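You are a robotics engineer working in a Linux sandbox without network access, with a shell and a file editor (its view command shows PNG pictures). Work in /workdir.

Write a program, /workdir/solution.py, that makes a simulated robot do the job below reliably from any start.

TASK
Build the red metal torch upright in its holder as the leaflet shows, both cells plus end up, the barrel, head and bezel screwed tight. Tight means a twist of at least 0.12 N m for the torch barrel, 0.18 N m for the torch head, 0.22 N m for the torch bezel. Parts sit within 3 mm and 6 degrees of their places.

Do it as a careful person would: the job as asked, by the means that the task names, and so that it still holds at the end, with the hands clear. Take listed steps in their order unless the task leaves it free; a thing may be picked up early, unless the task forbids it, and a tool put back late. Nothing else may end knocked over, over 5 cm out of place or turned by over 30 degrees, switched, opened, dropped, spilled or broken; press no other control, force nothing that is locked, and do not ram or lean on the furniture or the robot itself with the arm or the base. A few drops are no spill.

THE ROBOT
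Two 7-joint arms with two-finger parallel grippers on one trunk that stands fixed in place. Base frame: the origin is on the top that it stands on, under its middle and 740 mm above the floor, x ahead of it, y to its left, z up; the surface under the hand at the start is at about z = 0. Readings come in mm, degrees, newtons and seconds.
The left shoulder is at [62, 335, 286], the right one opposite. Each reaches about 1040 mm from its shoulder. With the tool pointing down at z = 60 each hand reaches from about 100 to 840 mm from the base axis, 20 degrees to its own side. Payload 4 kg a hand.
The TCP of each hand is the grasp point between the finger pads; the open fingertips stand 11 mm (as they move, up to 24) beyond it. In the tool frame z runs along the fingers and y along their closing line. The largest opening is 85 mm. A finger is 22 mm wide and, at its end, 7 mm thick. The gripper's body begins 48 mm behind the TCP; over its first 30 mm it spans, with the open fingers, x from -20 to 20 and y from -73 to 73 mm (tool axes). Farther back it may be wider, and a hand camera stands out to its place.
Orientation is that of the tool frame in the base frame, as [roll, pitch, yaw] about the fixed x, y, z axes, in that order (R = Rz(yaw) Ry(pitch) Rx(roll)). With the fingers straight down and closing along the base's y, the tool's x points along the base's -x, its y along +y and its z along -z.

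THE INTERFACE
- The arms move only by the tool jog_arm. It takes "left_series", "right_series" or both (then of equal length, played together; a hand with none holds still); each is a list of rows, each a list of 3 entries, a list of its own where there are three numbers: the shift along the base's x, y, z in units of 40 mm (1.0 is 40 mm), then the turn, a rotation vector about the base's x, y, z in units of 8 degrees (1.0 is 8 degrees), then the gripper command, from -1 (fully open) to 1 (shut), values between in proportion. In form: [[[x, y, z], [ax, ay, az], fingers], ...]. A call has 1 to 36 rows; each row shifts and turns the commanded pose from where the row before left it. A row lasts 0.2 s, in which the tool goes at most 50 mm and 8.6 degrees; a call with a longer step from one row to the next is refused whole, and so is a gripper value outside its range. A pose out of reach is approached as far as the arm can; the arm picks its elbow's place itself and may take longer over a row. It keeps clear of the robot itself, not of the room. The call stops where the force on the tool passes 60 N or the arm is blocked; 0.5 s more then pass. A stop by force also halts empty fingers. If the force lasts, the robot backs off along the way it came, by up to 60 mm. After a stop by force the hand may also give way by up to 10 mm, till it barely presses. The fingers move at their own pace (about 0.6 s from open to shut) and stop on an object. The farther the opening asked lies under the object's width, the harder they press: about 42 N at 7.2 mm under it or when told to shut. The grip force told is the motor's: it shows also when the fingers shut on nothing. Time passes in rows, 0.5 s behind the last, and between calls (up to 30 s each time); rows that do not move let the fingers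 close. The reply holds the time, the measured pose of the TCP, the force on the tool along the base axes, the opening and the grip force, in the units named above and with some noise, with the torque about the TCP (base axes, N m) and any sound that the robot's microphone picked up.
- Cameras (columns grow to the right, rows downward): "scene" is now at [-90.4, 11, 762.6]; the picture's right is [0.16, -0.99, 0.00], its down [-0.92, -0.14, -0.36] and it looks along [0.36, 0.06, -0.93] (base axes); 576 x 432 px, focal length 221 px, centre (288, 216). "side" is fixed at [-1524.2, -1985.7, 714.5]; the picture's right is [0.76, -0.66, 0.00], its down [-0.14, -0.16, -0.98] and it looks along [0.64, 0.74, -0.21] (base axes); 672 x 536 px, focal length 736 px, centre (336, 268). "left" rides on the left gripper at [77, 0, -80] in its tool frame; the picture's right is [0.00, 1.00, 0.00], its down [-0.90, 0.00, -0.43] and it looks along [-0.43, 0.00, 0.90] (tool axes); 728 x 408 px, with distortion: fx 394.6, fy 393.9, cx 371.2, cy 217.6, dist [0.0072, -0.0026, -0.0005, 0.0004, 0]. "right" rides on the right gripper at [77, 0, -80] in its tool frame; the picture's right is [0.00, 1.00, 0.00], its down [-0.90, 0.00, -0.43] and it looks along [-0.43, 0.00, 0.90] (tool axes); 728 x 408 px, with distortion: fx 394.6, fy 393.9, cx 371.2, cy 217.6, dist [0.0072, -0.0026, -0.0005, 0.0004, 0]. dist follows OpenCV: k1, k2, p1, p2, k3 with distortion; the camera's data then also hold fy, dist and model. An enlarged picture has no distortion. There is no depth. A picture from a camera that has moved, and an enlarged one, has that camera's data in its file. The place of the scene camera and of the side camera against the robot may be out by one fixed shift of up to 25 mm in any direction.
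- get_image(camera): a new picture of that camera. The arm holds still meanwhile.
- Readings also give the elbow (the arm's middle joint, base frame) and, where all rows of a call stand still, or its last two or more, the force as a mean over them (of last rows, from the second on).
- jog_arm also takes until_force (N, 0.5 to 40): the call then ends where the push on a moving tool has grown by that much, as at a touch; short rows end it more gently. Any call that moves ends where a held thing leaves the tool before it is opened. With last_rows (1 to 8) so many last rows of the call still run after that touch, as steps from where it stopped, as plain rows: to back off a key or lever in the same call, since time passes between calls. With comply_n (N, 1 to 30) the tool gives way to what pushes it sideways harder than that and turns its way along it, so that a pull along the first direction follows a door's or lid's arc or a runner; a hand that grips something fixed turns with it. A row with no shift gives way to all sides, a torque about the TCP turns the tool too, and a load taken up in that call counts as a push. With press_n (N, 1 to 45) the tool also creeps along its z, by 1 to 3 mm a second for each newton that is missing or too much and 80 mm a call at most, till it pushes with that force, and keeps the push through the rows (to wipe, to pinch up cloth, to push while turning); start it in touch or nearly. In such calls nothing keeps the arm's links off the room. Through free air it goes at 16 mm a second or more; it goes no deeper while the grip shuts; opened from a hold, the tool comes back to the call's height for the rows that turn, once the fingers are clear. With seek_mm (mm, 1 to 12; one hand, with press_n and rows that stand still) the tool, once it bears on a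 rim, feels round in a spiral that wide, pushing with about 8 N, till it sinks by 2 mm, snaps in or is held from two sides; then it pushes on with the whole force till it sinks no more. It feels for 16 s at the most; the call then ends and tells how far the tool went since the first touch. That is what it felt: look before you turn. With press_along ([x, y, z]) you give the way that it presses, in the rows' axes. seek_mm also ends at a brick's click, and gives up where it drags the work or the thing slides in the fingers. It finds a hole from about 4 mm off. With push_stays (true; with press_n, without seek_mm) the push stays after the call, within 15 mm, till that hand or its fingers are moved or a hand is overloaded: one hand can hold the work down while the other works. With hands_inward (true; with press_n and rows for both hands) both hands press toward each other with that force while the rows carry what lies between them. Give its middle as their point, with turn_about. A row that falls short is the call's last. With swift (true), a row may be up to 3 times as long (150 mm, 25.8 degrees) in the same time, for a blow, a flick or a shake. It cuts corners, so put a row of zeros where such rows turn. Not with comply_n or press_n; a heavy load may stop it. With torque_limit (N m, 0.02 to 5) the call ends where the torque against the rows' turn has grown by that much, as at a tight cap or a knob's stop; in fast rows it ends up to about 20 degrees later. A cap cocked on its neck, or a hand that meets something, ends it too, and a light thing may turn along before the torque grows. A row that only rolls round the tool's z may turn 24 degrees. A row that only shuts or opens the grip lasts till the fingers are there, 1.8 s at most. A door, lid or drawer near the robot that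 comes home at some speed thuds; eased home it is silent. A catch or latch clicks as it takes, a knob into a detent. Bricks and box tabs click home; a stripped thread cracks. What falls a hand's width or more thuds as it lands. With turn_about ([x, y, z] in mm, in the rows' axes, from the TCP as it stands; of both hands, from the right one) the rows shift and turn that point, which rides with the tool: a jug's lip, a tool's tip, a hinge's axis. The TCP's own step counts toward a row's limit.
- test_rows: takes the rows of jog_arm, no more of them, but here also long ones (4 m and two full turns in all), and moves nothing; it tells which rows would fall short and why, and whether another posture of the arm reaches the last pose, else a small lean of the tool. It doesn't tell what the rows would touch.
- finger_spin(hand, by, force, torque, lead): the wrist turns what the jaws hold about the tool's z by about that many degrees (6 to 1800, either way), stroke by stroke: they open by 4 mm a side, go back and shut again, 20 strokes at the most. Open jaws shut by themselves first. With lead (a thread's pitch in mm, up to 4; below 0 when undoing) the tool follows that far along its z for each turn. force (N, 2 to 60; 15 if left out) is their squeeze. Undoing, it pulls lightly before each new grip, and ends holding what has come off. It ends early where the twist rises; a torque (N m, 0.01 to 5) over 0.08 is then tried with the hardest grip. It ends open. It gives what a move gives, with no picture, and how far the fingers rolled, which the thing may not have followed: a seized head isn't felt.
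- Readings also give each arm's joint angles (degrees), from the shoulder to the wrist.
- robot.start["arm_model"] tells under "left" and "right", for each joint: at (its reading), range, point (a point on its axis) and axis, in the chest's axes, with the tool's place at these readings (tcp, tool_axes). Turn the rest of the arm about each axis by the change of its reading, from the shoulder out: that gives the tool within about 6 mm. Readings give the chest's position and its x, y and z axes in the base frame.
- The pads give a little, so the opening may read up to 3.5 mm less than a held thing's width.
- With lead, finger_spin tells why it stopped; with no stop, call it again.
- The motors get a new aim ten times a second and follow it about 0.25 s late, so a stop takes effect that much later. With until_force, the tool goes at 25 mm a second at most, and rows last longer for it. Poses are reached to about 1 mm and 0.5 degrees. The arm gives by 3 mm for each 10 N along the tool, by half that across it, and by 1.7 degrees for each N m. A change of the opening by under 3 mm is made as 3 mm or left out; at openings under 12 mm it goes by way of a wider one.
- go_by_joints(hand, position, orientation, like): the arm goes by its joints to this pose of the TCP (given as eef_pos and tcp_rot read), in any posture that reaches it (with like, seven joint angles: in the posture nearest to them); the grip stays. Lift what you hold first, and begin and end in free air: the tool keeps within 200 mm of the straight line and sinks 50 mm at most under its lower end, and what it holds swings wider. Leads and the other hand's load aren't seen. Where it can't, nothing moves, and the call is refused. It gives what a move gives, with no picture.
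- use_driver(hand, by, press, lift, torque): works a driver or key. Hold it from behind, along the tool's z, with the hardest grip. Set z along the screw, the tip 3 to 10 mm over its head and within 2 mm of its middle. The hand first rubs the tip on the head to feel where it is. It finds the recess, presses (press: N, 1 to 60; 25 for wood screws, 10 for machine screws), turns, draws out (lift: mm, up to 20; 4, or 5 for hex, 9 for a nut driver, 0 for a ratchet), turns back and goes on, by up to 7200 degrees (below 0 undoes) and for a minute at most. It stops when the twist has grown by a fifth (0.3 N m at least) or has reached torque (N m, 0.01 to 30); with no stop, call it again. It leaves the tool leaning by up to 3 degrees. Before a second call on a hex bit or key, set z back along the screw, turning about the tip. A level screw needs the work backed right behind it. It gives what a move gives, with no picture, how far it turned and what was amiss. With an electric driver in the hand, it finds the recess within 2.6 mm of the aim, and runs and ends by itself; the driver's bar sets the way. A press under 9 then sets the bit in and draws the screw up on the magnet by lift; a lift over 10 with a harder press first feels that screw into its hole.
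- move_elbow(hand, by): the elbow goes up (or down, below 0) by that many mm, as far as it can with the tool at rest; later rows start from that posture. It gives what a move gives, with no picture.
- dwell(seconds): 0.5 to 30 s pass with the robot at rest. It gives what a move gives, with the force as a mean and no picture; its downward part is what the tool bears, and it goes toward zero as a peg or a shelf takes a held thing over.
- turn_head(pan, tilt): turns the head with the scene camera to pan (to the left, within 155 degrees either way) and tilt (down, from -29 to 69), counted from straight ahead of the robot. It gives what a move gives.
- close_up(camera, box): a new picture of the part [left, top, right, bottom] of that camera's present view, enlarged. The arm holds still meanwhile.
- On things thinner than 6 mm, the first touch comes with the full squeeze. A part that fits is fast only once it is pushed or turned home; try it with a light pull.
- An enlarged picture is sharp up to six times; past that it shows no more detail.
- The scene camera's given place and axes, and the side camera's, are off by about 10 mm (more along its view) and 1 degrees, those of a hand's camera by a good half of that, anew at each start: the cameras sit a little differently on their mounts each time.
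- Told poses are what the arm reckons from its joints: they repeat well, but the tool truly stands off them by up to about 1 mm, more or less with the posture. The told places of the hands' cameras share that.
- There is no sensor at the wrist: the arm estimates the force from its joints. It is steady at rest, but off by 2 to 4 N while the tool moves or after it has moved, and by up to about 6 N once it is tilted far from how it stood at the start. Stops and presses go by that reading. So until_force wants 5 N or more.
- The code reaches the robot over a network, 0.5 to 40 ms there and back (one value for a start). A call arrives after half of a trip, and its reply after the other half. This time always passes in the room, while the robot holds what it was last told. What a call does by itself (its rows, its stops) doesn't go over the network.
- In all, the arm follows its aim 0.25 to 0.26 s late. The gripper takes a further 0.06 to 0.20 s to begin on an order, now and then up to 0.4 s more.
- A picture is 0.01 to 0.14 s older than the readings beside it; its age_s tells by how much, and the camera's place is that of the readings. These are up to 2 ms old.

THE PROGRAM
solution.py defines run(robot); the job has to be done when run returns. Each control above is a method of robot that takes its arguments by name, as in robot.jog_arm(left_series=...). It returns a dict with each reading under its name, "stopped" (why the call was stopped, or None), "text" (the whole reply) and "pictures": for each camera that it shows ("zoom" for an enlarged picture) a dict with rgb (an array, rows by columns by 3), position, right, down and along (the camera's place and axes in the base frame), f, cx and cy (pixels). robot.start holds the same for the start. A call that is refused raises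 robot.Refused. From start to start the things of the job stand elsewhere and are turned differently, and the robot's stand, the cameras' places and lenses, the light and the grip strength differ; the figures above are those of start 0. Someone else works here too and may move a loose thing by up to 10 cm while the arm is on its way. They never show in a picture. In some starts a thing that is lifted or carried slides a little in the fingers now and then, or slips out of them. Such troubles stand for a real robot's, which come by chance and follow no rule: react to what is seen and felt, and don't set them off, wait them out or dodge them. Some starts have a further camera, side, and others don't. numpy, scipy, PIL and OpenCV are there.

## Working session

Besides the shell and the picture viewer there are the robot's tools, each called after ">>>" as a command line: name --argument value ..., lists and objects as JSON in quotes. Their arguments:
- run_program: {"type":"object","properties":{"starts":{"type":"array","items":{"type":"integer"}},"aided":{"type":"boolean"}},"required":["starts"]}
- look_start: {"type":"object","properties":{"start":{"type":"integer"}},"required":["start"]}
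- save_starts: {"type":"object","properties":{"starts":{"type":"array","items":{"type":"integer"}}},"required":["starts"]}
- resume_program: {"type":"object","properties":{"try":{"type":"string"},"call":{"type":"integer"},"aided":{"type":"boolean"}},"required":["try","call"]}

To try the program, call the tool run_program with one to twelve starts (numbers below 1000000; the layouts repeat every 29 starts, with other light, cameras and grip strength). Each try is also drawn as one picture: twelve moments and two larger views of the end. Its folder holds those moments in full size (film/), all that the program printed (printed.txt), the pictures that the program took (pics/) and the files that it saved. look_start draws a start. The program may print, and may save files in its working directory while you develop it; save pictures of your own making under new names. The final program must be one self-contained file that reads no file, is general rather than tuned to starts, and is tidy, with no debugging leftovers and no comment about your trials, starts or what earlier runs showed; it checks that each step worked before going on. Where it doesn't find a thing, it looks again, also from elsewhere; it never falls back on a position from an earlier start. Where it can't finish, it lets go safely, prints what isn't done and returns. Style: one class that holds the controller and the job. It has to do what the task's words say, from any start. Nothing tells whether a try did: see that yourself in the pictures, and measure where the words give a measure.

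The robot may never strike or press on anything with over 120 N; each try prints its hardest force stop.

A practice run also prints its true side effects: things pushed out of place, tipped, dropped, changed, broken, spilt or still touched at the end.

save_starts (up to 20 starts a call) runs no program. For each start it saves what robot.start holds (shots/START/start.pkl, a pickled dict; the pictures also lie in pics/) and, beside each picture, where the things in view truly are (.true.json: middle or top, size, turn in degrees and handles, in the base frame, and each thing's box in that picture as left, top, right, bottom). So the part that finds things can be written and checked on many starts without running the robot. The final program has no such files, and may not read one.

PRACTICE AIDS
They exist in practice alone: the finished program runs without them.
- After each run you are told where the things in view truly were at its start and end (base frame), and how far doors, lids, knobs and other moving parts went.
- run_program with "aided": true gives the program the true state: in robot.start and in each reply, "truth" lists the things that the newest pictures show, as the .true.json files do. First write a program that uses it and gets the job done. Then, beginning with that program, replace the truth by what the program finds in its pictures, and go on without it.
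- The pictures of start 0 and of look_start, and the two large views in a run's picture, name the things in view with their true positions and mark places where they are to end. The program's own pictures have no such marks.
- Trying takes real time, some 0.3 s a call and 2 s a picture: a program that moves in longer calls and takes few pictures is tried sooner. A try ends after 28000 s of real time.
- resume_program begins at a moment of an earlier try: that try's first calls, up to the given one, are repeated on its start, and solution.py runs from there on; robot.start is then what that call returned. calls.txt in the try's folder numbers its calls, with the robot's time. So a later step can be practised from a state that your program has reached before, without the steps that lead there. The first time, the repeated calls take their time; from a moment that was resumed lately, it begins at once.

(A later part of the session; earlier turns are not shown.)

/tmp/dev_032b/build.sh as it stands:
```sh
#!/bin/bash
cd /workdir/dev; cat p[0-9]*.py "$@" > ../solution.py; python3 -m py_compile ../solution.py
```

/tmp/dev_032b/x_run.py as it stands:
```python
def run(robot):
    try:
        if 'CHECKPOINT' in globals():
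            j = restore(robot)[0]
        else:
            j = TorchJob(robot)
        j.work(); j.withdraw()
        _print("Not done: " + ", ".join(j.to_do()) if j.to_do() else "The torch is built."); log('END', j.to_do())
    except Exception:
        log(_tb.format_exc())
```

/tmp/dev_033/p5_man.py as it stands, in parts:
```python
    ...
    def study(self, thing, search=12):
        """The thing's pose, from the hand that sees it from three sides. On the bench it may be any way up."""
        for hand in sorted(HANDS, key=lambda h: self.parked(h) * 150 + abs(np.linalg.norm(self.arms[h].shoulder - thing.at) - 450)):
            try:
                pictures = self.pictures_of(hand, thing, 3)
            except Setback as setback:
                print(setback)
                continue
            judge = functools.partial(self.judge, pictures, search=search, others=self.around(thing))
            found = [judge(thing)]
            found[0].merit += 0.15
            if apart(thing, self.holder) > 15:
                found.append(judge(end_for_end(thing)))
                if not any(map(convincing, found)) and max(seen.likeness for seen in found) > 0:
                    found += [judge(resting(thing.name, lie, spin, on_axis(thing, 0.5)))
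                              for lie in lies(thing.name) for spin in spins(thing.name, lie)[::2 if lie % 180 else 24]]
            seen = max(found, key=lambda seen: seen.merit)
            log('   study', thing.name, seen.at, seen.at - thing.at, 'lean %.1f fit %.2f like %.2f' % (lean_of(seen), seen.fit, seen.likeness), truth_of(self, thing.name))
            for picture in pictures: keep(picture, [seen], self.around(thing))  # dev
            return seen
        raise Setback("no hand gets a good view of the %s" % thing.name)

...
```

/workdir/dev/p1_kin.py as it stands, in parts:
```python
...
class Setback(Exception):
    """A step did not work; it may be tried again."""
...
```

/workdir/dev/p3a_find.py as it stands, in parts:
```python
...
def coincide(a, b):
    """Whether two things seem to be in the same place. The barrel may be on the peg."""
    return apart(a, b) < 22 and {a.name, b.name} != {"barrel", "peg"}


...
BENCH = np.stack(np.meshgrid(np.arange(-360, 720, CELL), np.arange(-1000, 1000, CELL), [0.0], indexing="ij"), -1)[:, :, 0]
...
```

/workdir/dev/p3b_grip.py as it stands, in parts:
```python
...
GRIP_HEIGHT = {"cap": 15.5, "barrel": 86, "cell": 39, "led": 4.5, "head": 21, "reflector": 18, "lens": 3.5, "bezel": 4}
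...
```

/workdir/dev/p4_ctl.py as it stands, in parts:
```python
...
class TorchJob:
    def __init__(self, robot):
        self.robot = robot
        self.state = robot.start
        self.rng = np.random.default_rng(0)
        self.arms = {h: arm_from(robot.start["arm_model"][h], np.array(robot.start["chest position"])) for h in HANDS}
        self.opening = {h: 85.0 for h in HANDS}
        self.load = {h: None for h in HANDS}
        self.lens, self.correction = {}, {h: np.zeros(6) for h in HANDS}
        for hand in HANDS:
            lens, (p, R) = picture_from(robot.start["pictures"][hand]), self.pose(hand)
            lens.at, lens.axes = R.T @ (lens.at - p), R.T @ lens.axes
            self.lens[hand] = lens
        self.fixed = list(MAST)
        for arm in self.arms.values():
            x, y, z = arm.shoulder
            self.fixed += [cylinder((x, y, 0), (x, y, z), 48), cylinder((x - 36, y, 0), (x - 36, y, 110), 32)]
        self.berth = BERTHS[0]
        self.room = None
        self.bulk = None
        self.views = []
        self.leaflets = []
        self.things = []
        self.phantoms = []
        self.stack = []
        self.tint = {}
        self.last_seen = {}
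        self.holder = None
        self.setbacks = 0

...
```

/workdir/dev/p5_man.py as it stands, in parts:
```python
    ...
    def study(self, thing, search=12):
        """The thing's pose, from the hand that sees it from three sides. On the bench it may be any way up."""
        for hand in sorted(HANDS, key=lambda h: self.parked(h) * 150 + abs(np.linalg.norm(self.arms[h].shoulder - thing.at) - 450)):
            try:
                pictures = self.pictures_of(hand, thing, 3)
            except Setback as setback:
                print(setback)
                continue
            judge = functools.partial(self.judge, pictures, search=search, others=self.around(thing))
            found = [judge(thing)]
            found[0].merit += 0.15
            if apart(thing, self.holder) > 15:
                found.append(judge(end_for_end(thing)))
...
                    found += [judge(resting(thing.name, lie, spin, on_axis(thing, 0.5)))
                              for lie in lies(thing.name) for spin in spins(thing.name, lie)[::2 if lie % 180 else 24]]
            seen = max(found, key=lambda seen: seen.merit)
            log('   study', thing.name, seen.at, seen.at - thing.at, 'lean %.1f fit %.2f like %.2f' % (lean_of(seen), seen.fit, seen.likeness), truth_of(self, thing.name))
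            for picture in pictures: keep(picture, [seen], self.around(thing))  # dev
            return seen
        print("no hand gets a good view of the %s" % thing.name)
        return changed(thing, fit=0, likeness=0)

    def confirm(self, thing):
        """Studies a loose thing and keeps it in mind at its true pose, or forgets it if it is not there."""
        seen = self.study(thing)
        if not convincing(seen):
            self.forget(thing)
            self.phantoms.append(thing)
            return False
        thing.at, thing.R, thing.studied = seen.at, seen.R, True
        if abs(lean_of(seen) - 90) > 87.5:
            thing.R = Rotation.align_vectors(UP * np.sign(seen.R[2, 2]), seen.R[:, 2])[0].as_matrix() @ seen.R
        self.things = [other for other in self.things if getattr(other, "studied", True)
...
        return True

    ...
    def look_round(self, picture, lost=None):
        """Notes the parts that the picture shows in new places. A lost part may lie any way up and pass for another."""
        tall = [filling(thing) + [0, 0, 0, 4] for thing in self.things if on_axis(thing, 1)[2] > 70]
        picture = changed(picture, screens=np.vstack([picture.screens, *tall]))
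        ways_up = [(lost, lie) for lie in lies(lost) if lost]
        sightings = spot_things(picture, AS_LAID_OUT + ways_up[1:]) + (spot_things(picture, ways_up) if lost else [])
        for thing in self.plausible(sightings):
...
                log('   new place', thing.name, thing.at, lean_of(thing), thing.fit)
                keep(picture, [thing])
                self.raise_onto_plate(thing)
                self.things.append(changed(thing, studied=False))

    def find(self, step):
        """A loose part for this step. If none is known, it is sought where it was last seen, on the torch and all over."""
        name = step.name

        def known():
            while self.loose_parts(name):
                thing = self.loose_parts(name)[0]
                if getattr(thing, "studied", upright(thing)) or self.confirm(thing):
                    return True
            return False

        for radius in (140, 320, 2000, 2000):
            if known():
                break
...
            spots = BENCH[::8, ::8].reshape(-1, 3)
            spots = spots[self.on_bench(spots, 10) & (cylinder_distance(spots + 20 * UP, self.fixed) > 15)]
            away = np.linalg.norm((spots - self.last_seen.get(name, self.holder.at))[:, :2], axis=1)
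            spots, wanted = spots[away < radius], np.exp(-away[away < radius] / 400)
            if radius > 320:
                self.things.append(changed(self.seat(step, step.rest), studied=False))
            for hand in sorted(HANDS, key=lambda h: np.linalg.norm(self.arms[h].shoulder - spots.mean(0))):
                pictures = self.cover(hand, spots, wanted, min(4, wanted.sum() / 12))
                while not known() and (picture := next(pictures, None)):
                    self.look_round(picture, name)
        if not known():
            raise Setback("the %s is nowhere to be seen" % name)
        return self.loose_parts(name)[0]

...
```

```bash
cd /workdir/runs; for d in 036*; do echo == $d; grep "PRINT\|SCENE\|SPILT\|RESULT\|now\|plan\|study\|Trace\|Error" $d/log.txt | sed "s/np.float64//g; s/{'height.*'tilt'/tilt/; s/'cost.*}//" | cut -c1-170; done
```

```text
== 036_start1
[65 174] SCENE down reflector
[65 174] plan reflector left tilt: -48,  to 105.00 [ 243.11 -200.     26.87] berth 10
[95 253] now [([271.0, -217.0], -18.0, -119.0, 57)]
[104 276]    study reflector [ 228.95 -213.2    30.63] [-14.16 -13.2    3.76] lean 106.8 fit 0.05 like -2.70 [([271.0, -217.0], -18.0, -119.0, 57)]
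[124 319]    study reflector [ 267.51 -208.99    6.59] [-0.41 -0.39 -0.46] lean 57.0 fit 0.77 like 0.94 [([271.0, -217.0], -18.0, -119.0, 57)]
[124 319] plan reflector left tilt: (97.0264071173233),  to 140.00 [ 228.3  -206.4    31.54] berth 10
[157 398] now [([235.0, -199.0], 0.0, -88.0, 180)]
[167 418]    study reflector [ 230.44 -204.02   33.94] [2.14 2.38 2.4 ] lean 140.6 fit 0.14 like -0.39 [([235.0, -199.0], 0.0, -88.0, 180)]
[184 467]    study reflector [215.59 107.03   6.69] [ 4.21  3.76 -0.35] lean 54.8 fit 0.13 like 1.37 [([235.0, -199.0], 0.0, -88.0, 180)]
[209 552]    study reflector [ 379.14 -227.58    6.34] [ 2.86 32.17 -0.71] lean 54.6 fit 0.14 like 1.86 [([235.0, -199.0], 0.0, -88.0, 180)]
[219 603]    study reflector [243.5  267.03   9.82] [-5.21 -6.53  2.77] lean 55.9 fit 0.07 like -2.50 [([235.0, -199.0], 0.0, -88.0, 180)]
[237 643]    study reflector [  5.63 184.73   2.21] [11.54  7.38 -4.84] lean 56.2 fit 0.03 like -2.70 [([235.0, -199.0], 0.0, -88.0, 180)]
[270 724]    study reflector [214.47 108.63   3.57] [18.07 10.22 -3.48] lean 57.2 fit 0.16 like 1.26 [([235.0, -199.0], 0.0, -88.0, 180)]
[278 770]    study reflector [195.68 126.44   6.08] [ 37.87 -14.64  -0.96] lean 56.3 fit 0.12 like 1.89 [([235.0, -199.0], 0.0, -88.0, 180)]
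[285 820]    study reflector [122.16 -34.17 157.11] [ -3.03 -14.57  -0.39] lean 0.1 fit 0.12 like -1.50 [([235.0, -199.0], 0.0, -88.0, 180)]
[300 849]    study reflector [ 420.08 -394.17    5.78] [ 3.16  5.72 -1.26] lean 48.0 fit 0.29 like 0.56 [([235.0, -199.0], 0.0, -88.0, 180)]
[311 904]    study reflector [ 427.26 -366.42    2.95] [10.02  0.76 -4.1 ] lean 53.3 fit 0.28 like 1.49 [([235.0, -199.0], 0.0, -88.0, 180)]
[320 956]    study reflector [ 369.87 -249.71    9.62] [-6.18 10.45  2.58] lean 54.4 fit 0.16 like 1.83 [([235.0, -199.0], 0.0, -88.0, 180)]
[335 1016] PRINT the right arm reaches none of the poses 
[337 1022] PRINT the left arm reaches none of the poses 
[338 1022] PRINT no hand gets a good view of the reflector [([235.0, -199.0], 0.0, -88.0, 180)]
[359 1072]    study reflector [ 375.37 -533.56    5.85] [ 24.25 -20.23  -1.2 ] lean 58.0 fit 0.21 like 1.46 [([235.0, -199.0], 0.0, -88.0, 180)]
[359 1072] PRINT the right arm reaches none of the poses 
[363 1114] PRINT the left arm reaches none of the poses 
[364 1114] PRINT no hand gets a good view of the reflector [([235.0, -199.0], 0.0, -88.0, 180)]
[404 1215]    study reflector [389.72 170.48  11.21] [ -2.49 -11.76   4.17] lean 55.6 fit 0.07 like 1.98 [([235.0, -199.0], 0.0, -88.0, 180)]
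[415 1268]    study reflector [123.45 -17.3  157.46] [-1.74  2.31 -0.04] lean 1.0 fit 0.12 like -1.91 [([235.0, -199.0], 0.0, -88.0, 180)]
[442 1329] PRINT the right arm reaches none of the poses 
[446 1340] PRINT the left arm reaches none of the poses 
[447 1340] PRINT no hand gets a good view of the reflector [([235.0, -199.0], 0.0, -88.0, 180)]
[470 1395]    study reflector [ 387.17 -524.36    5.12] [ 37.97 -10.37  -1.93] lean 57.2 fit 0.19 like 1.30 [([235.0, -199.0], 0.0, -88.0, 180)]
[470 1395] PRINT the right arm reaches none of the poses 
[474 1436] PRINT the left arm reaches none of the poses 
[475 1436] PRINT no hand gets a good view of the reflector [([235.0, -199.0], 0.0, -88.0, 180)]
[488 1463]    study reflector [ 140.93 -788.37    5.78] [ 3.63 15.29 -1.27] lean 55.7 fit 0.06 like -2.81 [([235.0, -199.0], 0.0, -88.0, 180)]
[498 1489] PRINT the reflector is nowhere to be seen [([235.0, -199.0], 0.0, -88.0, 180)]
[514 1528]    study reflector [ 234.1  -199.79   22.55] [-3.79 -1.39 -0.45] lean 179.8 fit 0.87 like 0.81 [([235.0, -199.0], 0.0, -88.0, 180)]
[515 1528] SPILT [([235.0, -199.0], 0.0, -88.0, 180)]
[515 1528] plan reflector left tilt: -132,  to 90.00 [207.87  -0.13  21.65] berth 10
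[551 1620] now [([203.0, -39.0], -19.0, -57.0, 56)]
[572 1672]    study reflector [ 421.88 -355.67    4.15] [-14.01   4.73   4.15] lean 46.2 fit 0.36 like 0.75 [([203.0, -39.0], -19.0, -57.0, 56)]
[572 1672] PRINT the right arm reaches none of the poses 
[578 1715] PRINT the left arm reaches none of the poses 
[579 1715] PRINT no hand gets a good view of the reflector [([203.0, -39.0], -19.0, -57.0, 56)]
[591 1738]    study reflector [ 390.48 -521.14    6.79] [ 20.44 -10.83  -0.25] lean 57.7 fit 0.17 like 1.60 [([203.0, -39.0], -19.0, -57.0, 56)]
[595 1773] PRINT the right arm reaches none of the poses 
[597 1781] PRINT the left arm reaches none of the poses 
[598 1781] PRINT no hand gets a good view of the reflector [([203.0, -39.0], -19.0, -57.0, 56)]
[612 1809]    study reflector [  44.71 -676.99    2.35] [12.93  7.57 -4.69] lean 56.4 fit 0.02 like -2.81 [([203.0, -39.0], -19.0, -57.0, 56)]
[630 1854]    study reflector [ 114.33 -200.57    5.81] [-21.54  -2.34   5.81] lean 56.7 fit 0.19 like 1.40 [([203.0, -39.0], -19.0, -57.0, 56)]
[643 1914]    study reflector [ 381.28 -250.42    5.31] [ 0.18  5.31 -1.73] lean 56.9 fit 0.13 like 1.89 [([203.0, -39.0], -19.0, -57.0, 56)]
[651 1964]    study reflector [208.57 -29.35   7.18] [5.06 0.49 0.13] lean 58.4 fit 0.42 like -0.14 [([203.0, -39.0], -19.0, -57.0, 56)]
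[664 2000]    study reflector [ 380.41 -230.91    4.09] [-0.33 29.64 -2.96] lean 53.8 fit 0.11 like 1.89 [([203.0, -39.0], -19.0, -57.0, 56)]
[671 2046]    study reflector [208.54 -31.57   6.29] [19.07 26.81 -0.75] lean 56.1 fit 0.85 like 0.84 [([203.0, -39.0], -19.0, -57.0, 56)]
[671 2046] plan reflector right tilt: (56.1487809390103),  to 0.00 [216.   8.  -0.] berth 10
[698 2122] now [([216.0, 9.0], 0.0, -51.0, 0)]
[706 2140]    study reflector [215.84   8.67   0.54] [-0.16  0.67  0.54] lean 0.0 fit 0.95 like 1.41 [([216.0, 9.0], 0.0, -51.0, 0)]
[707 2140] RESULT down reflector True [([216.0, 9.0], 0.0, -51.0, 0)]
[707 2140] SCENE down cap
[707 2140] plan cap left tilt: -48,  to 105.00 [ 96.51 164.97  21.15] berth 10
[733 2180] PRINT go_by_joints was refused: it found no way there; nothing moved 
[734 2180] PRINT go_by_joints was refused: it found no way there; nothing moved 
[745 2201] now [([90.0, 146.0], 0.0, -158.0, 90)]
[756 2227]    study cap [ 88.77 165.04  21.48] [-7.75  0.08  0.33] lean 104.5 fit 0.38 like 0.08 [([90.0, 146.0], 0.0, -158.0, 90)]
[769 2286]    study cap [ 83.71 161.68  15.41] [-3.82 -1.72 -0.59] lean 90.9 fit 0.70 like 0.48 [([90.0, 146.0], 0.0, -158.0, 90)]
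[769 2286] plan cap right tilt: (-90.87580496225763),  to 140.00 [ 227.02 -208.63   31.46] berth 10
[802 2379] now [([222.0, -216.0], 0.0, -28.0, 90)]
[809 2397]    study cap [ 218.93 -221.49   35.92] [ -8.09 -12.86   4.46] lean 141.2 fit 0.26 like -0.08 [([222.0, -216.0], 0.0, -28.0, 90)]
[822 2434]    study cap [ 213.68 -230.96   14.94] [ 0.77  1.41 -1.06] lean 89.9 fit 0.67 like 0.72 [([222.0, -216.0], 0.0, -28.0, 90)]
[822 2434] plan cap left tilt: (-89.92062257871567),  to 140.00 [ 227.02 -208.63   31.46] berth 10
[856 2530] now [([222.0, -217.0], 0.0, -35.0, 90)]
[864 2549]    study cap [ 222.75 -221.25   37.96] [ -4.27 -12.62   6.5 ] lean 139.9 fit 0.19 like -0.53 [([222.0, -217.0], 0.0, -35.0, 90)]
[896 2627]    study cap [ 214.   -229.79   14.33] [-0.53  3.02 -7.96] lean 89.5 fit 0.69 like 0.72 [([222.0, -217.0], 0.0, -35.0, 90)]
[896 2627] plan cap left tilt: (-89.53726840155218),  to 140.00 [ 227.02 -208.63   31.46] berth 10
[922 2725] now [([222.0, -218.0], 0.0, -36.0, 90)]
[933 2752]    study cap [ 224.29 -219.42   39.79] [ -2.73 -10.79   8.33] lean 141.3 fit 0.24 like -0.51 [([222.0, -218.0], 0.0, -36.0, 90)]
[953 2804]    study cap [ 211.46 -230.97   13.77] [ 3.36 -0.16 -2.23] lean 89.7 fit 0.69 like 1.07 [([222.0, -218.0], 0.0, -36.0, 90)]
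[953 2804] plan cap left tilt: (-89.67537085891728),  to 140.00 [ 227.02 -208.63   31.46] berth 10
[986 2898] now [([221.0, -217.0], 0.0, -27.0, 90)]
[987 2898] SPILT [([221.0, -217.0], 0.0, -27.0, 90)]
[995 2917]    study cap [ 235.03 -205.67   29.58] [ 8.01  2.96 -1.88] lean 141.9 fit 0.17 like -0.63 [([221.0, -217.0], 0.0, -27.0, 90)]
[1022 2980]    study cap [ 230.11 -207.73   24.95] [18.29 25.93  2.66] lean 105.0 fit 0.22 like -0.21 [([221.0, -217.0], 0.0, -27.0, 90)]
[1033 3016]    study cap [ 213.8  -230.7    14.32] [-5.7   3.55 -7.97] lean 90.0 fit 0.64 like 1.13 [([221.0, -217.0], 0.0, -27.0, 90)]
[1033 3016] plan cap left tilt: (-40.010963512159705),  to 0.00 [ 232. -200.   -0.] berth 10
[1064 3102] now [([232.0, -199.0], 0.0, 149.0, 0)]
[1074 3120]    study cap [ 232.46 -198.1    -1.49] [ 0.46  1.9  -1.49] lean 0.4 fit 0.87 like 1.34 [([232.0, -199.0], 0.0, 149.0, 0)]
[1075 3120] RESULT down cap True [([232.0, -199.0], 0.0, 149.0, 0)]
== 036_start4
[65 174] SCENE down bezel
[65 174] plan bezel left tilt: -48,  to 105.00 [ 163.17 -128.37   28.9 ] berth 10
[96 251] now [([180.0, -95.0], 0.0, 80.0, 180)]
[105 270]    study bezel [ 178.64 -113.17   25.83] [15.47 15.2  -3.07] lean 102.1 fit 0.15 like -0.90 [([180.0, -95.0], 0.0, 80.0, 180)]
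[122 311]    study bezel [179.23 -95.26  19.26] [ 0.08 -0.58 -0.74] lean 179.9 fit 0.83 like 1.58 [([180.0, -95.0], 0.0, 80.0, 180)]
[123 311] SPILT [([180.0, -95.0], 0.0, 80.0, 180)]
[123 311] plan bezel left tilt: -132,  to 90.00 [224.93 -15.07  25.8 ] berth 10
[158 401] now [([229.0, -6.0], -10.0, 135.0, 90)]
[169 419]    study bezel [222.46 -13.09  25.55] [-2.47  1.99 -0.25] lean 89.8 fit 0.94 like 1.76 [([229.0, -6.0], -10.0, 135.0, 90)]
[169 419] plan bezel left tilt: (54.77334770506502),  to 0.00 [232.  -8.  -0.] berth 10
[197 486] now [([232.0, -8.0], 0.0, 172.0, 0)]
[206 506]    study bezel [232.75  -7.61   0.37] [0.75 0.39 0.37] lean 0.5 fit 0.76 like 1.32 [([232.0, -8.0], 0.0, 172.0, 0)]
[207 506] RESULT down bezel True [([232.0, -8.0], 0.0, 172.0, 0)]
[207 506] SCENE down head
[207 506] plan head right tilt: 60,  to 105.00 [ 147.72 -120.     31.7 ] berth 10
[220 537] PRINT the head is not where it was [([201.0, 67.0], 0.0, 24.0, 0)]
[230 564]    study head [216.42  75.66   4.11] [-9.5  -9.36  4.11] lean 0.6 fit 0.18 like -0.56 [([201.0, 67.0], 0.0, 24.0, 0)]
[240 587]    study head [200.63  67.39   0.01] [-2.54  2.45  0.01] lean 0.2 fit 0.80 like 1.30 [([201.0, 67.0], 0.0, 24.0, 0)]
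[240 587] plan head right tilt: 60,  to 105.00 [ 147.72 -120.     31.7 ] berth 10
[268 636] now [([156.0, -115.0], -15.0, 81.0, 81)]
[278 654]    study head [ 133.91 -114.2    16.4 ] [-13.8   5.8 -15.3] lean 82.2 fit 0.58 like 0.74 [([156.0, -115.0], -15.0, 81.0, 81)]
[278 654] plan head left tilt: (-122.24668931940542),  to 180.00 [ 168. -120.   42.] berth 10
[312 764] now [([171.0, -119.0], 0.0, 165.0, 180)]
[321 784]    study head [ 170.9  -118.49   40.9 ] [ 2.9   1.51 -1.1 ] lean 178.6 fit 0.77 like 0.84 [([171.0, -119.0], 0.0, 165.0, 180)]
[322 784] SPILT [([171.0, -119.0], 0.0, 165.0, 180)]
[322 784] plan head left tilt: 144,  to 81.00 [ 147.26 -120.     18.77] berth 10
[328 822] PRINT the head is not where it was [([171.0, -119.0], 0.0, 165.0, 180)]
[336 838]    study head [ 170.99 -117.87   39.35] [ 0.08  0.62 -1.55] lean 177.6 fit 0.63 like 0.86 [([171.0, -119.0], 0.0, 165.0, 180)]
[336 838] plan head left tilt: 144,  to 81.00 [ 147.26 -120.     18.77] berth 10
[365 920] now [([165.0, -127.0], -14.0, 79.0, 81)]
[376 941]    study head [ 145.13 -127.23   15.78] [-2.13 -7.23 -2.99] lean 79.5 fit 0.65 like 0.74 [([165.0, -127.0], -14.0, 79.0, 81)]
[376 941] plan head left tilt: (44.48087031871147),  to 0.00 [ 168. -120.   -0.] berth 10
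[408 1001] now [([170.0, -118.0], 0.0, -73.0, 0)]
[417 1019]    study head [ 170.37 -117.35    0.09] [2.37 2.65 0.09] lean 0.3 fit 0.85 like 1.23 [([170.0, -118.0], 0.0, -73.0, 0)]
[418 1019] RESULT down head True [([170.0, -118.0], 0.0, -73.0, 0)]
```

```bash
cd /workdir/dev; python3 - <<'E'
def sub(f,a,b):
    s=open(f).read(); assert s.count(a)==1,(f,a,s.count(a)); open(f,'w').write(s.replace(a,b))
sub('p5_man.py','''            sought = thing.name == lost
            rivals = [other for other in self.things if not sought or other.name == lost or getattr(other, "studied", True)]
            disproved = sum(other.name == thing.name and coincide(other, thing) for other in self.phantoms) > sought
            if (thing.fit > 0.6 and thing.name in GRIP_HEIGHT and not disproved
                    and not any(coincide(thing, other) for other in rivals)):
''','''            rivals = [other for other in self.things if thing.name != lost or getattr(other, "studied", True)]
            rivals += [other for other in self.things + self.phantoms if other.name == thing.name]
            if thing.fit > 0.6 and thing.name in GRIP_HEIGHT and not any(coincide(thing, other) for other in rivals):
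''')
sub('p5_man.py','''            self.phantoms = []
            raise Setback(''','''            raise Setback(''')
sub('p5_man.py','''                break
            spots = BENCH[::8, ::8]''','''                break
            self.phantoms = [phantom for phantom in self.phantoms if phantom.name != name]
            spots = BENCH[::8, ::8]''')
sub('p5_man.py','''        self.things = [other for other in self.things if getattr(other, "studied", True) or not coincide(other, thing)]
''','''        self.things = [other for other in self.things if getattr(other, "studied", True)
                       or not (coincide(other, thing) or other.name == thing.name != "cell")]
''')
sub('p5_man.py','max(seen.likeness for seen in found) > 0:','max(seen.likeness for seen in found) > -0.7:')
E
sed -n '/def study/,/def descent_room/p' p5_man.py | grep -v "^ *log(\|# dev"; ./build.sh x_dev.py x_run.py
```

```text
    def study(self, thing, search=12):
        """The thing's pose, from the hand that sees it from three sides. On the bench it may be any way up."""
        for hand in sorted(HANDS, key=lambda h: self.parked(h) * 150 + abs(np.linalg.norm(self.arms[h].shoulder - thing.at) - 450)):
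            try:
                pictures = self.pictures_of(hand, thing, 3)
            except Setback as setback:
                print(setback)
                continue
            judge = functools.partial(self.judge, pictures, search=search, others=self.around(thing))
            found = [judge(thing)]
            found[0].merit += 0.15
            if apart(thing, self.holder) > 15:
                found.append(judge(end_for_end(thing)))
                if not any(map(convincing, found)) and max(seen.likeness for seen in found) > -0.7:
                    found += [judge(resting(thing.name, lie, spin, on_axis(thing, 0.5)))
                              for lie in lies(thing.name) for spin in spins(thing.name, lie)[::2 if lie % 180 else 24]]
            seen = max(found, key=lambda seen: seen.merit)
            return seen
        print("no hand gets a good view of the %s" % thing.name)
        return changed(thing, fit=0, likeness=0)

    def confirm(self, thing):
        """Studies a loose thing and keeps it in mind at its true pose, or forgets it if it is not there."""
        seen = self.study(thing)
        if not convincing(seen):
            self.forget(thing)
            self.phantoms.append(thing)
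            return False
        thing.at, thing.R, thing.studied = seen.at, seen.R, True
        if abs(lean_of(seen) - 90) > 87.5:
            thing.R = Rotation.align_vectors(UP * np.sign(seen.R[2, 2]), seen.R[:, 2])[0].as_matrix() @ seen.R
        self.things = [other for other in self.things if getattr(other, "studied", True)
                       or not (coincide(other, thing) or other.name == thing.name != "cell")]
        return True

    def loose_parts(self, name):
        return [thing for thing in self.named(name) if not any(thing is part for part in self.stack)]

    def forget(self, thing):
        self.things = [other for other in self.things if other is not thing]
        self.last_seen[thing.name] = on_axis(thing, 0.5)

    def look_round(self, picture, lost=None):
        """Notes the parts that the picture shows in new places. A lost part may lie any way up and pass for another."""
        tall = [filling(thing) + [0, 0, 0, 4] for thing in self.things if on_axis(thing, 1)[2] > 70]
        picture = changed(picture, screens=np.vstack([picture.screens, *tall]))
        ways_up = [(lost, lie) for lie in lies(lost) if lost]
        sightings = spot_things(picture, AS_LAID_OUT + ways_up[1:]) + (spot_things(picture, ways_up) if lost else [])
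        for thing in self.plausible(sightings):
            rivals = [other for other in self.things if thing.name != lost or getattr(other, "studied", True)]
            rivals += [other for other in self.things + self.phantoms if other.name == thing.name]
            if thing.fit > 0.6 and thing.name in GRIP_HEIGHT and not any(coincide(thing, other) for other in rivals):
                keep(picture, [thing])
                self.raise_onto_plate(thing)
                self.things.append(changed(thing, studied=False))

    def find(self, step):
        """A loose part for this step. If none is known, it is sought where it was last seen, on the torch and all over."""
        name = step.name

        def known():
            while self.loose_parts(name):
                thing = self.loose_parts(name)[0]
                if getattr(thing, "studied", upright(thing)) or self.confirm(thing):
                    return True
            return False

        for radius in (140, 320, 2000, 2000):
            if known():
                break
            self.phantoms = [phantom for phantom in self.phantoms if phantom.name != name]
            spots = BENCH[::8, ::8].reshape(-1, 3)
            spots = spots[self.on_bench(spots, 10) & (cylinder_distance(spots + 20 * UP, self.fixed) > 15)]
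            away = np.linalg.norm((spots - self.last_seen.get(name, self.holder.at))[:, :2], axis=1)
            spots, wanted = spots[away < radius], np.exp(-away[away < radius] / 400)
            if radius > 320:
                self.things.append(changed(self.seat(step, step.rest), studied=False))
            for hand in sorted(HANDS, key=lambda h: np.linalg.norm(self.arms[h].shoulder - spots.mean(0))):
                pictures = self.cover(hand, spots, wanted, min(4, wanted.sum() / 12))
                while not known() and (picture := next(pictures, None)):
                    self.look_round(picture, name)
        if not known():
            raise Setback("the %s is nowhere to be seen" % name)
        return self.loose_parts(name)[0]

    # ------------------------------------------------------------ planning grips

    def descent_room(self, hand, q, low, R, hover, opening, touch, load):
```

>>> run_program --starts '[130,131,132,133,134,135,136,137,138,139,140,141]' --aided true

```text
start 130: the program ran to its end; ended at 1472 s after 966 calls; force stops 0; side effects: none; picture: runs/037_start130/film.png
truly, at the start (base frame, mm): tail cap middle [314.0, -314.0, 16.0], turned -52.0 degrees; round cell middle [277.0, -528.0, 25.0], turned 107.0 degrees; round cell middle [197.0, -596.0, 25.0], turned 162.0 degrees; led holder middle [302.0, -167.0, 7.0], turned 95.0 degrees; wide reflector middle [205.0, -187.0, 12.0], turned -37.0 degrees; round lens middle [133.0, 38.0, 5.0], turned -75.0 degrees; torch barrel middle [23.0, -190.0, 16.0], turned -78.0 degrees; torch head middle [188.0, -438.0, 21.0], turned -167.0 degrees; torch bezel middle [115.0, -120.0, 10.0], turned 174.0 degrees
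truly, at the end (base frame, mm): tail cap middle [175.0, -330.0, 24.0], turned -92.0 degrees; round cell middle [174.0, -330.0, 114.0], turned -175.0 degrees; round cell middle [175.0, -330.0, 64.0], turned 178.0 degrees; led holder middle [176.0, -330.0, 147.0], turned 93.0 degrees; wide reflector middle [175.0, -330.0, 169.0], turned -32.0 degrees; round lens middle [175.0, -329.0, 181.0], turned -34.0 degrees; torch barrel middle [175.0, -330.0, 88.0], turned -57.0 degrees; torch head middle [175.0, -330.0, 156.0], turned 30.0 degrees; torch bezel middle [175.0, -330.0, 180.0], turned 38.0 degrees
The torch is built.

start 131: the program ran to its end; ended at 1206 s after 838 calls; force stops 0; side effects: none; picture: runs/037_start131/film.png
truly, at the start (base frame, mm): tail cap middle [302.0, 2.0, 16.0], turned 48.0 degrees; round cell middle [70.0, 207.0, 25.0], turned 171.0 degrees; round cell middle [284.0, 203.0, 25.0], turned -86.0 degrees; led holder middle [90.0, -26.0, 7.0], turned -127.0 degrees; wide reflector middle [18.0, -127.0, 12.0], turned 12.0 degrees; round lens middle [209.0, -291.0, 5.0], turned 175.0 degrees; torch barrel middle [193.0, 104.0, 20.0], turned 91.0 degrees; torch head middle [324.0, -80.0, 21.0], turned -81.0 degrees; torch bezel middle [207.0, -125.0, 10.0], turned -175.0 degrees; leaflet middle [494.0, 4.0, 133.0], turned -92.0 degrees; lens carton middle [540.0, -320.0, 45.0], turned -93.0 degrees; reflector carton middle [535.0, 365.0, 60.0], turned -88.0 degrees; barrel peg middle [254.0, 131.0, 14.0], turned -78.0 degrees
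truly, at the end (base frame, mm): tail cap middle [175.0, 30.0, 24.0], turned 28.0 degrees; round cell middle [175.0, 30.0, 114.0], turned 139.0 degrees; round cell middle [175.0, 30.0, 64.0], turned -103.0 degrees; led holder middle [175.0, 30.0, 147.0], turned -62.0 degrees; wide reflector middle [175.0, 30.0, 169.0], turned 16.0 degrees; round lens middle [175.0, 30.0, 180.0], turned -167.0 degrees; torch barrel middle [175.0, 30.0, 88.0], turned -157.0 degrees; torch head middle [175.0, 30.0, 156.0], turned -140.0 degrees; torch bezel middle [175.0, 30.0, 178.0], turned 145.0 degrees
The torch is built.

start 132: the program ran to its end; ended at 1250 s after 845 calls; force stops 0; side effects: none; picture: runs/037_start132/film.png
truly, at the start (base frame, mm): tail cap middle [356.0, -47.0, 16.0], turned 4.0 degrees; round cell middle [3.0, 85.0, 25.0], turned -51.0 degrees; round cell middle [178.0, 225.0, 25.0], turned -76.0 degrees; led holder middle [-8.0, -201.0, 7.0], turned 125.0 degrees; wide reflector middle [334.0, -123.0, 12.0], turned 6.0 degrees; round lens middle [98.0, -90.0, 5.0], turned 40.0 degrees; torch barrel middle [111.0, 200.0, 16.0], turned 48.0 degrees; torch head middle [322.0, -310.0, 21.0], turned -12.0 degrees; torch bezel middle [186.0, -153.0, 10.0], turned 35.0 degrees; leaflet middle [502.0, -43.0, 133.0], turned -94.0 degrees; reflector carton middle [535.0, 315.0, 60.0], turned -88.0 degrees; lens carton middle [540.0, -370.0, 45.0], turned -93.0 degrees; barrel peg middle [245.0, 130.0, 14.0], turned -90.0 degrees
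truly, at the end (base frame, mm): tail cap middle [175.0, -20.0, 24.0], turned -29.0 degrees; round cell middle [175.0, -19.0, 64.0], turned -72.0 degrees; led holder middle [175.0, -19.0, 147.0], turned 165.0 degrees; wide reflector middle [175.0, -20.0, 169.0], turned -33.0 degrees; round lens middle [175.0, -20.0, 180.0], turned 56.0 degrees; torch barrel middle [175.0, -20.0, 88.0], turned 134.0 degrees; torch head middle [175.0, -20.0, 156.0], turned -83.0 degrees; torch bezel middle [175.0, -20.0, 178.0], turned -4.0 degrees
The torch is built.

start 133: the program ran to its end; ended at 1205 s after 817 calls; force stops 0; side effects: none; picture: runs/037_start133/film.png
truly, at the start (base frame, mm): tail cap middle [190.0, 381.0, 16.0], turned 180.0 degrees; round cell middle [91.0, 759.0, 25.0], turned -100.0 degrees; round cell middle [173.0, 719.0, 25.0], turned -55.0 degrees; led holder middle [55.0, 433.0, 7.0], turned -152.0 degrees; wide reflector middle [47.0, 596.0, 12.0], turned 121.0 degrees; round lens middle [166.0, 201.0, 5.0], turned 141.0 degrees; torch barrel middle [312.0, 544.0, 16.0], turned -136.0 degrees; torch head middle [324.0, 736.0, 21.0], turned -41.0 degrees; torch bezel middle [318.0, 446.0, 10.0], turned -88.0 degrees; thumb nut middle [175.0, -73.0, 123.0], turned -90.0 degrees; leaflet middle [494.0, -120.0, 133.0], turned -90.0 degrees; lantern hood middle [175.0, -120.0, 120.0], turned -90.0 degrees; burnt module middle [245.0, 40.0, 20.0], turned -70.0 degrees; barrel peg middle [245.0, 730.0, 14.0], turned -90.0 degrees; thumb nut middle [175.0, -167.0, 123.0], turned -90.0 degrees; lantern globe middle [175.0, -120.0, 78.0], turned -90.0 degrees
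truly, at the end (base frame, mm): tail cap middle [175.0, 580.0, 24.0], turned -89.0 degrees; round cell middle [175.0, 580.0, 114.0], turned -103.0 degrees; round cell middle [174.0, 580.0, 64.0], turned -27.0 degrees; led holder middle [175.0, 580.0, 147.0], turned 112.0 degrees; wide reflector middle [175.0, 580.0, 169.0], turned 95.0 degrees; round lens middle [174.0, 580.0, 180.0], turned 151.0 degrees; torch barrel middle [175.0, 580.0, 88.0], turned -148.0 degrees; torch head middle [175.0, 580.0, 156.0], turned -42.0 degrees; torch bezel middle [175.0, 580.0, 178.0], turned -103.0 degrees
The torch is built.

start 134: the program ran to its end; ended at 1205 s after 841 calls; force stops 0; side effects: none; picture: runs/037_start134/film.png
truly, at the start (base frame, mm): tail cap middle [206.0, -116.0, 16.0], turned -161.0 degrees; round cell middle [120.0, 172.0, 25.0], turned 132.0 degrees; round cell middle [86.0, 232.0, 25.0], turned -63.0 degrees; led holder middle [93.0, 37.0, 7.0], turned 36.0 degrees; wide reflector middle [274.0, -366.0, 12.0], turned -166.0 degrees; round lens middle [98.0, -99.0, 5.0], turned -82.0 degrees; torch barrel middle [290.0, 227.0, 16.0], turned -61.0 degrees; torch head middle [294.0, -19.0, 21.0], turned 68.0 degrees; torch bezel middle [305.0, -184.0, 10.0], turned -139.0 degrees; lens carton middle [540.0, -370.0, 45.0], turned -93.0 degrees; leaflet middle [463.0, -47.0, 133.0], turned -88.0 degrees; reflector carton middle [535.0, 315.0, 60.0], turned -88.0 degrees; barrel peg middle [245.0, 130.0, 14.0], turned -90.0 degrees
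truly, at the end (base frame, mm): tail cap middle [175.0, -20.0, 24.0], turned 152.0 degrees; round cell middle [174.0, -20.0, 64.0], turned 132.0 degrees; round cell middle [175.0, -20.0, 114.0], turned -53.0 degrees; led holder middle [175.0, -19.0, 147.0], turned -3.0 degrees; wide reflector middle [175.0, -20.0, 169.0], turned 139.0 degrees; round lens middle [174.0, -20.0, 180.0], turned -66.0 degrees; torch barrel middle [175.0, -20.0, 88.0], turned 84.0 degrees; torch head middle [175.0, -20.0, 156.0], turned 62.0 degrees; torch bezel middle [175.0, -20.0, 178.0], turned -166.0 degrees
The torch is built.

start 135: the program ran to its end; ended at 1299 s after 874 calls; force stops 0; side effects: none; picture: runs/037_start135/film.png
truly, at the start (base frame, mm): tail cap middle [89.0, -148.0, 16.0], turned -27.0 degrees; round cell middle [130.0, 118.0, 25.0], turned -53.0 degrees; round cell middle [243.0, 261.0, 25.0], turned -153.0 degrees; led holder middle [77.0, -228.0, 7.0], turned -6.0 degrees; wide reflector middle [275.0, -27.0, 12.0], turned -119.0 degrees; round lens middle [158.0, -338.0, 5.0], turned -83.0 degrees; torch barrel middle [213.0, 76.0, 16.0], turned 21.0 degrees; torch head middle [323.0, -148.0, 21.0], turned 36.0 degrees; torch bezel middle [294.0, -268.0, 10.0], turned 142.0 degrees; leaflet middle [509.0, -17.0, 133.0], turned -89.0 degrees; reflector carton middle [535.0, 315.0, 60.0], turned -88.0 degrees; barrel peg middle [246.0, 130.0, 14.0], turned -89.0 degrees; lens carton middle [540.0, -370.0, 45.0], turned -93.0 degrees
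truly, at the end (base frame, mm): tail cap middle [175.0, -20.0, 24.0], turned 27.0 degrees; round cell middle [175.0, -20.0, 114.0], turned -47.0 degrees; round cell middle [175.0, -21.0, 64.0], turned -120.0 degrees; led holder middle [176.0, -20.0, 147.0], turned -18.0 degrees; wide reflector middle [175.0, -20.0, 169.0], turned -118.0 degrees; round lens middle [175.0, -20.0, 180.0], turned -110.0 degrees; torch barrel middle [175.0, -20.0, 88.0], turned 33.0 degrees; torch head middle [175.0, -20.0, 156.0], turned -21.0 degrees; torch bezel middle [175.0, -20.0, 178.0], turned 86.0 degrees
The torch is built.

start 136: the program ran to its end; ended at 1272 s after 856 calls; force stops 0; side effects: none; picture: runs/037_start136/film.png
truly, at the start (base frame, mm): tail cap middle [43.0, -99.0, 16.0], turned 92.0 degrees; round cell middle [59.0, 185.0, 25.0], turned 131.0 degrees; round cell middle [236.0, 47.0, 25.0], turned 170.0 degrees; led holder middle [84.0, 130.0, 7.0], turned 5.0 degrees; wide reflector middle [299.0, -30.0, 12.0], turned 165.0 degrees; round lens middle [-59.0, -122.0, 5.0], turned 174.0 degrees; torch barrel middle [334.0, -102.0, 16.0], turned 89.0 degrees; torch head middle [-6.0, -254.0, 21.0], turned -106.0 degrees; torch bezel middle [280.0, -245.0, 10.0], turned 169.0 degrees; leaflet middle [466.0, 16.0, 133.0], turned -90.0 degrees; lens carton middle [490.0, -320.0, 45.0], turned -93.0 degrees; leaflet middle [444.0, -670.0, 133.0], turned -90.0 degrees; reflector carton middle [485.0, 365.0, 60.0], turned -88.0 degrees; barrel peg middle [195.0, 180.0, 14.0], turned -90.0 degrees; thumb nut middle [125.0, -623.0, 123.0], turned -90.0 degrees
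truly, at the end (base frame, mm): tail cap middle [125.0, 30.0, 24.0], turned 150.0 degrees; round cell middle [125.0, 30.0, 64.0], turned 138.0 degrees; round cell middle [125.0, 30.0, 114.0], turned -179.0 degrees; led holder middle [126.0, 30.0, 147.0], turned 10.0 degrees; wide reflector middle [125.0, 30.0, 169.0], turned 158.0 degrees; round lens middle [125.0, 30.0, 180.0], turned 177.0 degrees; torch barrel middle [125.0, 30.0, 88.0], turned -90.0 degrees; torch head middle [125.0, 30.0, 156.0], turned 165.0 degrees; torch bezel middle [125.0, 30.0, 178.0], turned 104.0 degrees
The torch is built.

start 137: the program ran to its end; ended at 3438 s after 1474 calls; force stops 0; side effects: none; picture: runs/037_start137/film.png
truly, at the start (base frame, mm): tail cap middle [128.0, 150.0, 16.0], turned -14.0 degrees; round cell middle [238.0, -117.0, 25.0], turned -114.0 degrees; round cell middle [62.0, -87.0, 25.0], turned -149.0 degrees; led holder middle [246.0, 294.0, 7.0], turned 69.0 degrees; wide reflector middle [217.0, 53.0, 12.0], turned 162.0 degrees; round lens middle [205.0, 375.0, 5.0], turned 71.0 degrees; torch barrel middle [138.0, -74.0, 21.0], turned 86.0 degrees; torch head middle [149.0, 232.0, 21.0], turned -102.0 degrees; torch bezel middle [35.0, 96.0, 10.0], turned 97.0 degrees; barrel peg middle [143.0, -119.0, 14.0], turned 88.0 degrees
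truly, at the end (base frame, mm): tail cap middle [125.0, 20.0, 24.0], turned 29.0 degrees; round cell middle [125.0, 21.0, 114.0], turned -144.0 degrees; round cell middle [125.0, 20.0, 64.0], turned -128.0 degrees; led holder middle [124.0, 20.0, 147.0], turned 111.0 degrees; wide reflector middle [217.0, 53.0, 12.0], turned 162.0 degrees; round lens middle [205.0, 375.0, 5.0], turned 71.0 degrees; torch barrel middle [125.0, 20.0, 88.0], turned -94.0 degrees; torch head middle [110.0, 87.0, 26.0], turned 111.0 degrees; torch bezel middle [35.0, 96.0, 10.0], turned 97.0 degrees
Not done: fitting the head, fitting the reflector, fitting the lens, fitting the bezel

start 138: the program ran to its end; ended at 1441 s after 939 calls; force stops 0; side effects: none; picture: runs/037_start138/film.png
truly, at the start (base frame, mm): tail cap middle [106.0, -160.0, 16.0], turned 46.0 degrees; round cell middle [112.0, 131.0, 25.0], turned -170.0 degrees; round cell middle [140.0, 245.0, 25.0], turned 87.0 degrees; led holder middle [41.0, -180.0, 7.0], turned -82.0 degrees; wide reflector middle [173.0, -223.0, 12.0], turned -93.0 degrees; round lens middle [279.0, -4.0, 5.0], turned -169.0 degrees; torch barrel middle [312.0, -159.0, 16.0], turned -55.0 degrees; torch head middle [328.0, 144.0, 21.0], turned 90.0 degrees; torch bezel middle [206.0, -148.0, 10.0], turned 99.0 degrees; lens carton middle [540.0, -370.0, 45.0], turned -93.0 degrees; leaflet middle [503.0, -47.0, 133.0], turned -94.0 degrees; leaflet middle [494.0, -720.0, 133.0], turned -90.0 degrees; thumb nut middle [175.0, -673.0, 123.0], turned -90.0 degrees; reflector carton middle [535.0, 315.0, 60.0], turned -88.0 degrees
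truly, at the end (base frame, mm): tail cap middle [175.0, -20.0, 24.0], turned 152.0 degrees; round cell middle [175.0, -20.0, 114.0], turned 164.0 degrees; round cell middle [175.0, -20.0, 64.0], turned 10.0 degrees; led holder middle [176.0, -20.0, 147.0], turned -79.0 degrees; wide reflector middle [175.0, -20.0, 169.0], turned -101.0 degrees; round lens middle [175.0, -20.0, 180.0], turned -158.0 degrees; torch barrel middle [175.0, -20.0, 88.0], turned 100.0 degrees; torch head middle [175.0, -20.0, 156.0], turned 58.0 degrees; torch bezel middle [175.0, -20.0, 178.0], turned 65.0 degrees
The torch is built.

start 139: the program ran to its end; ended at 1292 s after 708 calls; force stops 0; side effects: none; picture: runs/037_start139/film.png
truly, at the start (base frame, mm): tail cap middle [156.0, -627.0, 16.0], turned 167.0 degrees; round cell middle [264.0, -464.0, 25.0], turned -91.0 degrees; round cell middle [159.0, -542.0, 25.0], turned -85.0 degrees; led holder middle [337.0, -286.0, 7.0], turned -159.0 degrees; wide reflector middle [310.0, -81.0, 12.0], turned 34.0 degrees; round lens middle [253.0, -163.0, 5.0], turned -62.0 degrees; torch barrel middle [38.0, -189.0, 16.0], turned -63.0 degrees; torch head middle [133.0, -126.0, 21.0], turned -31.0 degrees; torch bezel middle [196.0, 26.0, 10.0], turned -117.0 degrees; barrel peg middle [105.0, -480.0, 14.0], turned 90.0 degrees
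truly, at the end (base frame, mm): tail cap middle [175.0, -330.0, 24.0], turned 149.0 degrees; round cell middle [176.0, -329.0, 64.0], turned 18.0 degrees; round cell middle [175.0, -330.0, 114.0], turned 63.0 degrees; led holder middle [174.0, -330.0, 149.0], turned -140.0 degrees; wide reflector middle [310.0, -81.0, 12.0], turned 34.0 degrees; round lens middle [253.0, -163.0, 5.0], turned -62.0 degrees; torch barrel middle [175.0, -330.0, 91.0], turned -162.0 degrees; torch head middle [133.0, -126.0, 21.0], turned -31.0 degrees; torch bezel middle [196.0, 26.0, 10.0], turned -117.0 degrees
Not done: fitting the led, fitting the head, fitting the reflector, fitting the lens, fitting the bezel

start 140: the program ran to its end; ended at 1240 s after 853 calls; force stops 0; side effects: none; picture: runs/037_start140/film.png
truly, at the start (base frame, mm): tail cap middle [205.0, 407.0, 16.0], turned 84.0 degrees; round cell middle [121.0, 270.0, 25.0], turned 129.0 degrees; round cell middle [282.0, 295.0, 25.0], turned -31.0 degrees; led holder middle [75.0, -97.0, 7.0], turned -74.0 degrees; wide reflector middle [21.0, -165.0, 12.0], turned 55.0 degrees; round lens middle [131.0, -194.0, 5.0], turned 27.0 degrees; torch barrel middle [270.0, 364.0, 16.0], turned -172.0 degrees; torch head middle [147.0, -64.0, 21.0], turned -16.0 degrees; torch bezel middle [305.0, -2.0, 10.0], turned 173.0 degrees; leaflet middle [472.0, 54.0, 133.0], turned -91.0 degrees; reflector carton middle [535.0, 415.0, 60.0], turned -88.0 degrees; barrel peg middle [245.0, 230.0, 14.0], turned -90.0 degrees; lens carton middle [540.0, -270.0, 45.0], turned -93.0 degrees
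truly, at the end (base frame, mm): tail cap middle [175.0, 80.0, 24.0], turned 152.0 degrees; round cell middle [175.0, 80.0, 114.0], turned 139.0 degrees; round cell middle [175.0, 80.0, 64.0], turned 22.0 degrees; led holder middle [175.0, 81.0, 147.0], turned -69.0 degrees; wide reflector middle [175.0, 80.0, 169.0], turned 61.0 degrees; round lens middle [175.0, 80.0, 180.0], turned 23.0 degrees; torch barrel middle [175.0, 80.0, 88.0], turned -88.0 degrees; torch head middle [175.0, 80.0, 156.0], turned -45.0 degrees; torch bezel middle [175.0, 80.0, 178.0], turned 117.0 degrees
The torch is built.

start 141: the program ran to its end; ended at 2791 s after 1486 calls; force stops 0; side effects: none; picture: runs/037_start141/film.png
truly, at the start (base frame, mm): tail cap middle [169.0, 184.0, 16.0], turned 73.0 degrees; round cell middle [43.0, 176.0, 25.0], turned 69.0 degrees; round cell middle [337.0, 124.0, 25.0], turned -95.0 degrees; led holder middle [-6.0, -99.0, 7.0], turned 72.0 degrees; wide reflector middle [107.0, -124.0, 12.0], turned -137.0 degrees; round lens middle [341.0, 29.0, 5.0], turned -85.0 degrees; torch barrel middle [194.0, -51.0, 16.0], turned -93.0 degrees; torch head middle [274.0, 29.0, 21.0], turned 82.0 degrees; torch bezel middle [326.0, -123.0, 10.0], turned 149.0 degrees; leaflet middle [500.0, 14.0, 133.0], turned -91.0 degrees; reflector carton middle [535.0, 365.0, 60.0], turned -88.0 degrees; lens carton middle [540.0, -320.0, 45.0], turned -93.0 degrees; barrel peg middle [245.0, 180.0, 14.0], turned -90.0 degrees
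truly, at the end (base frame, mm): tail cap middle [175.0, 30.0, 24.0], turned 149.0 degrees; round cell middle [175.0, 30.0, 114.0], turned 50.0 degrees; round cell middle [175.0, 29.0, 64.0], turned -72.0 degrees; led holder middle [175.0, 30.0, 147.0], turned 66.0 degrees; wide reflector middle [175.0, 30.0, 169.0], turned -149.0 degrees; round lens middle [175.0, 30.0, 180.0], turned -132.0 degrees; torch barrel middle [175.0, 30.0, 88.0], turned -58.0 degrees; torch head middle [175.0, 30.0, 156.0], turned 78.0 degrees; torch bezel middle [175.0, 30.0, 178.0], turned -90.0 degrees
The torch is built.
```

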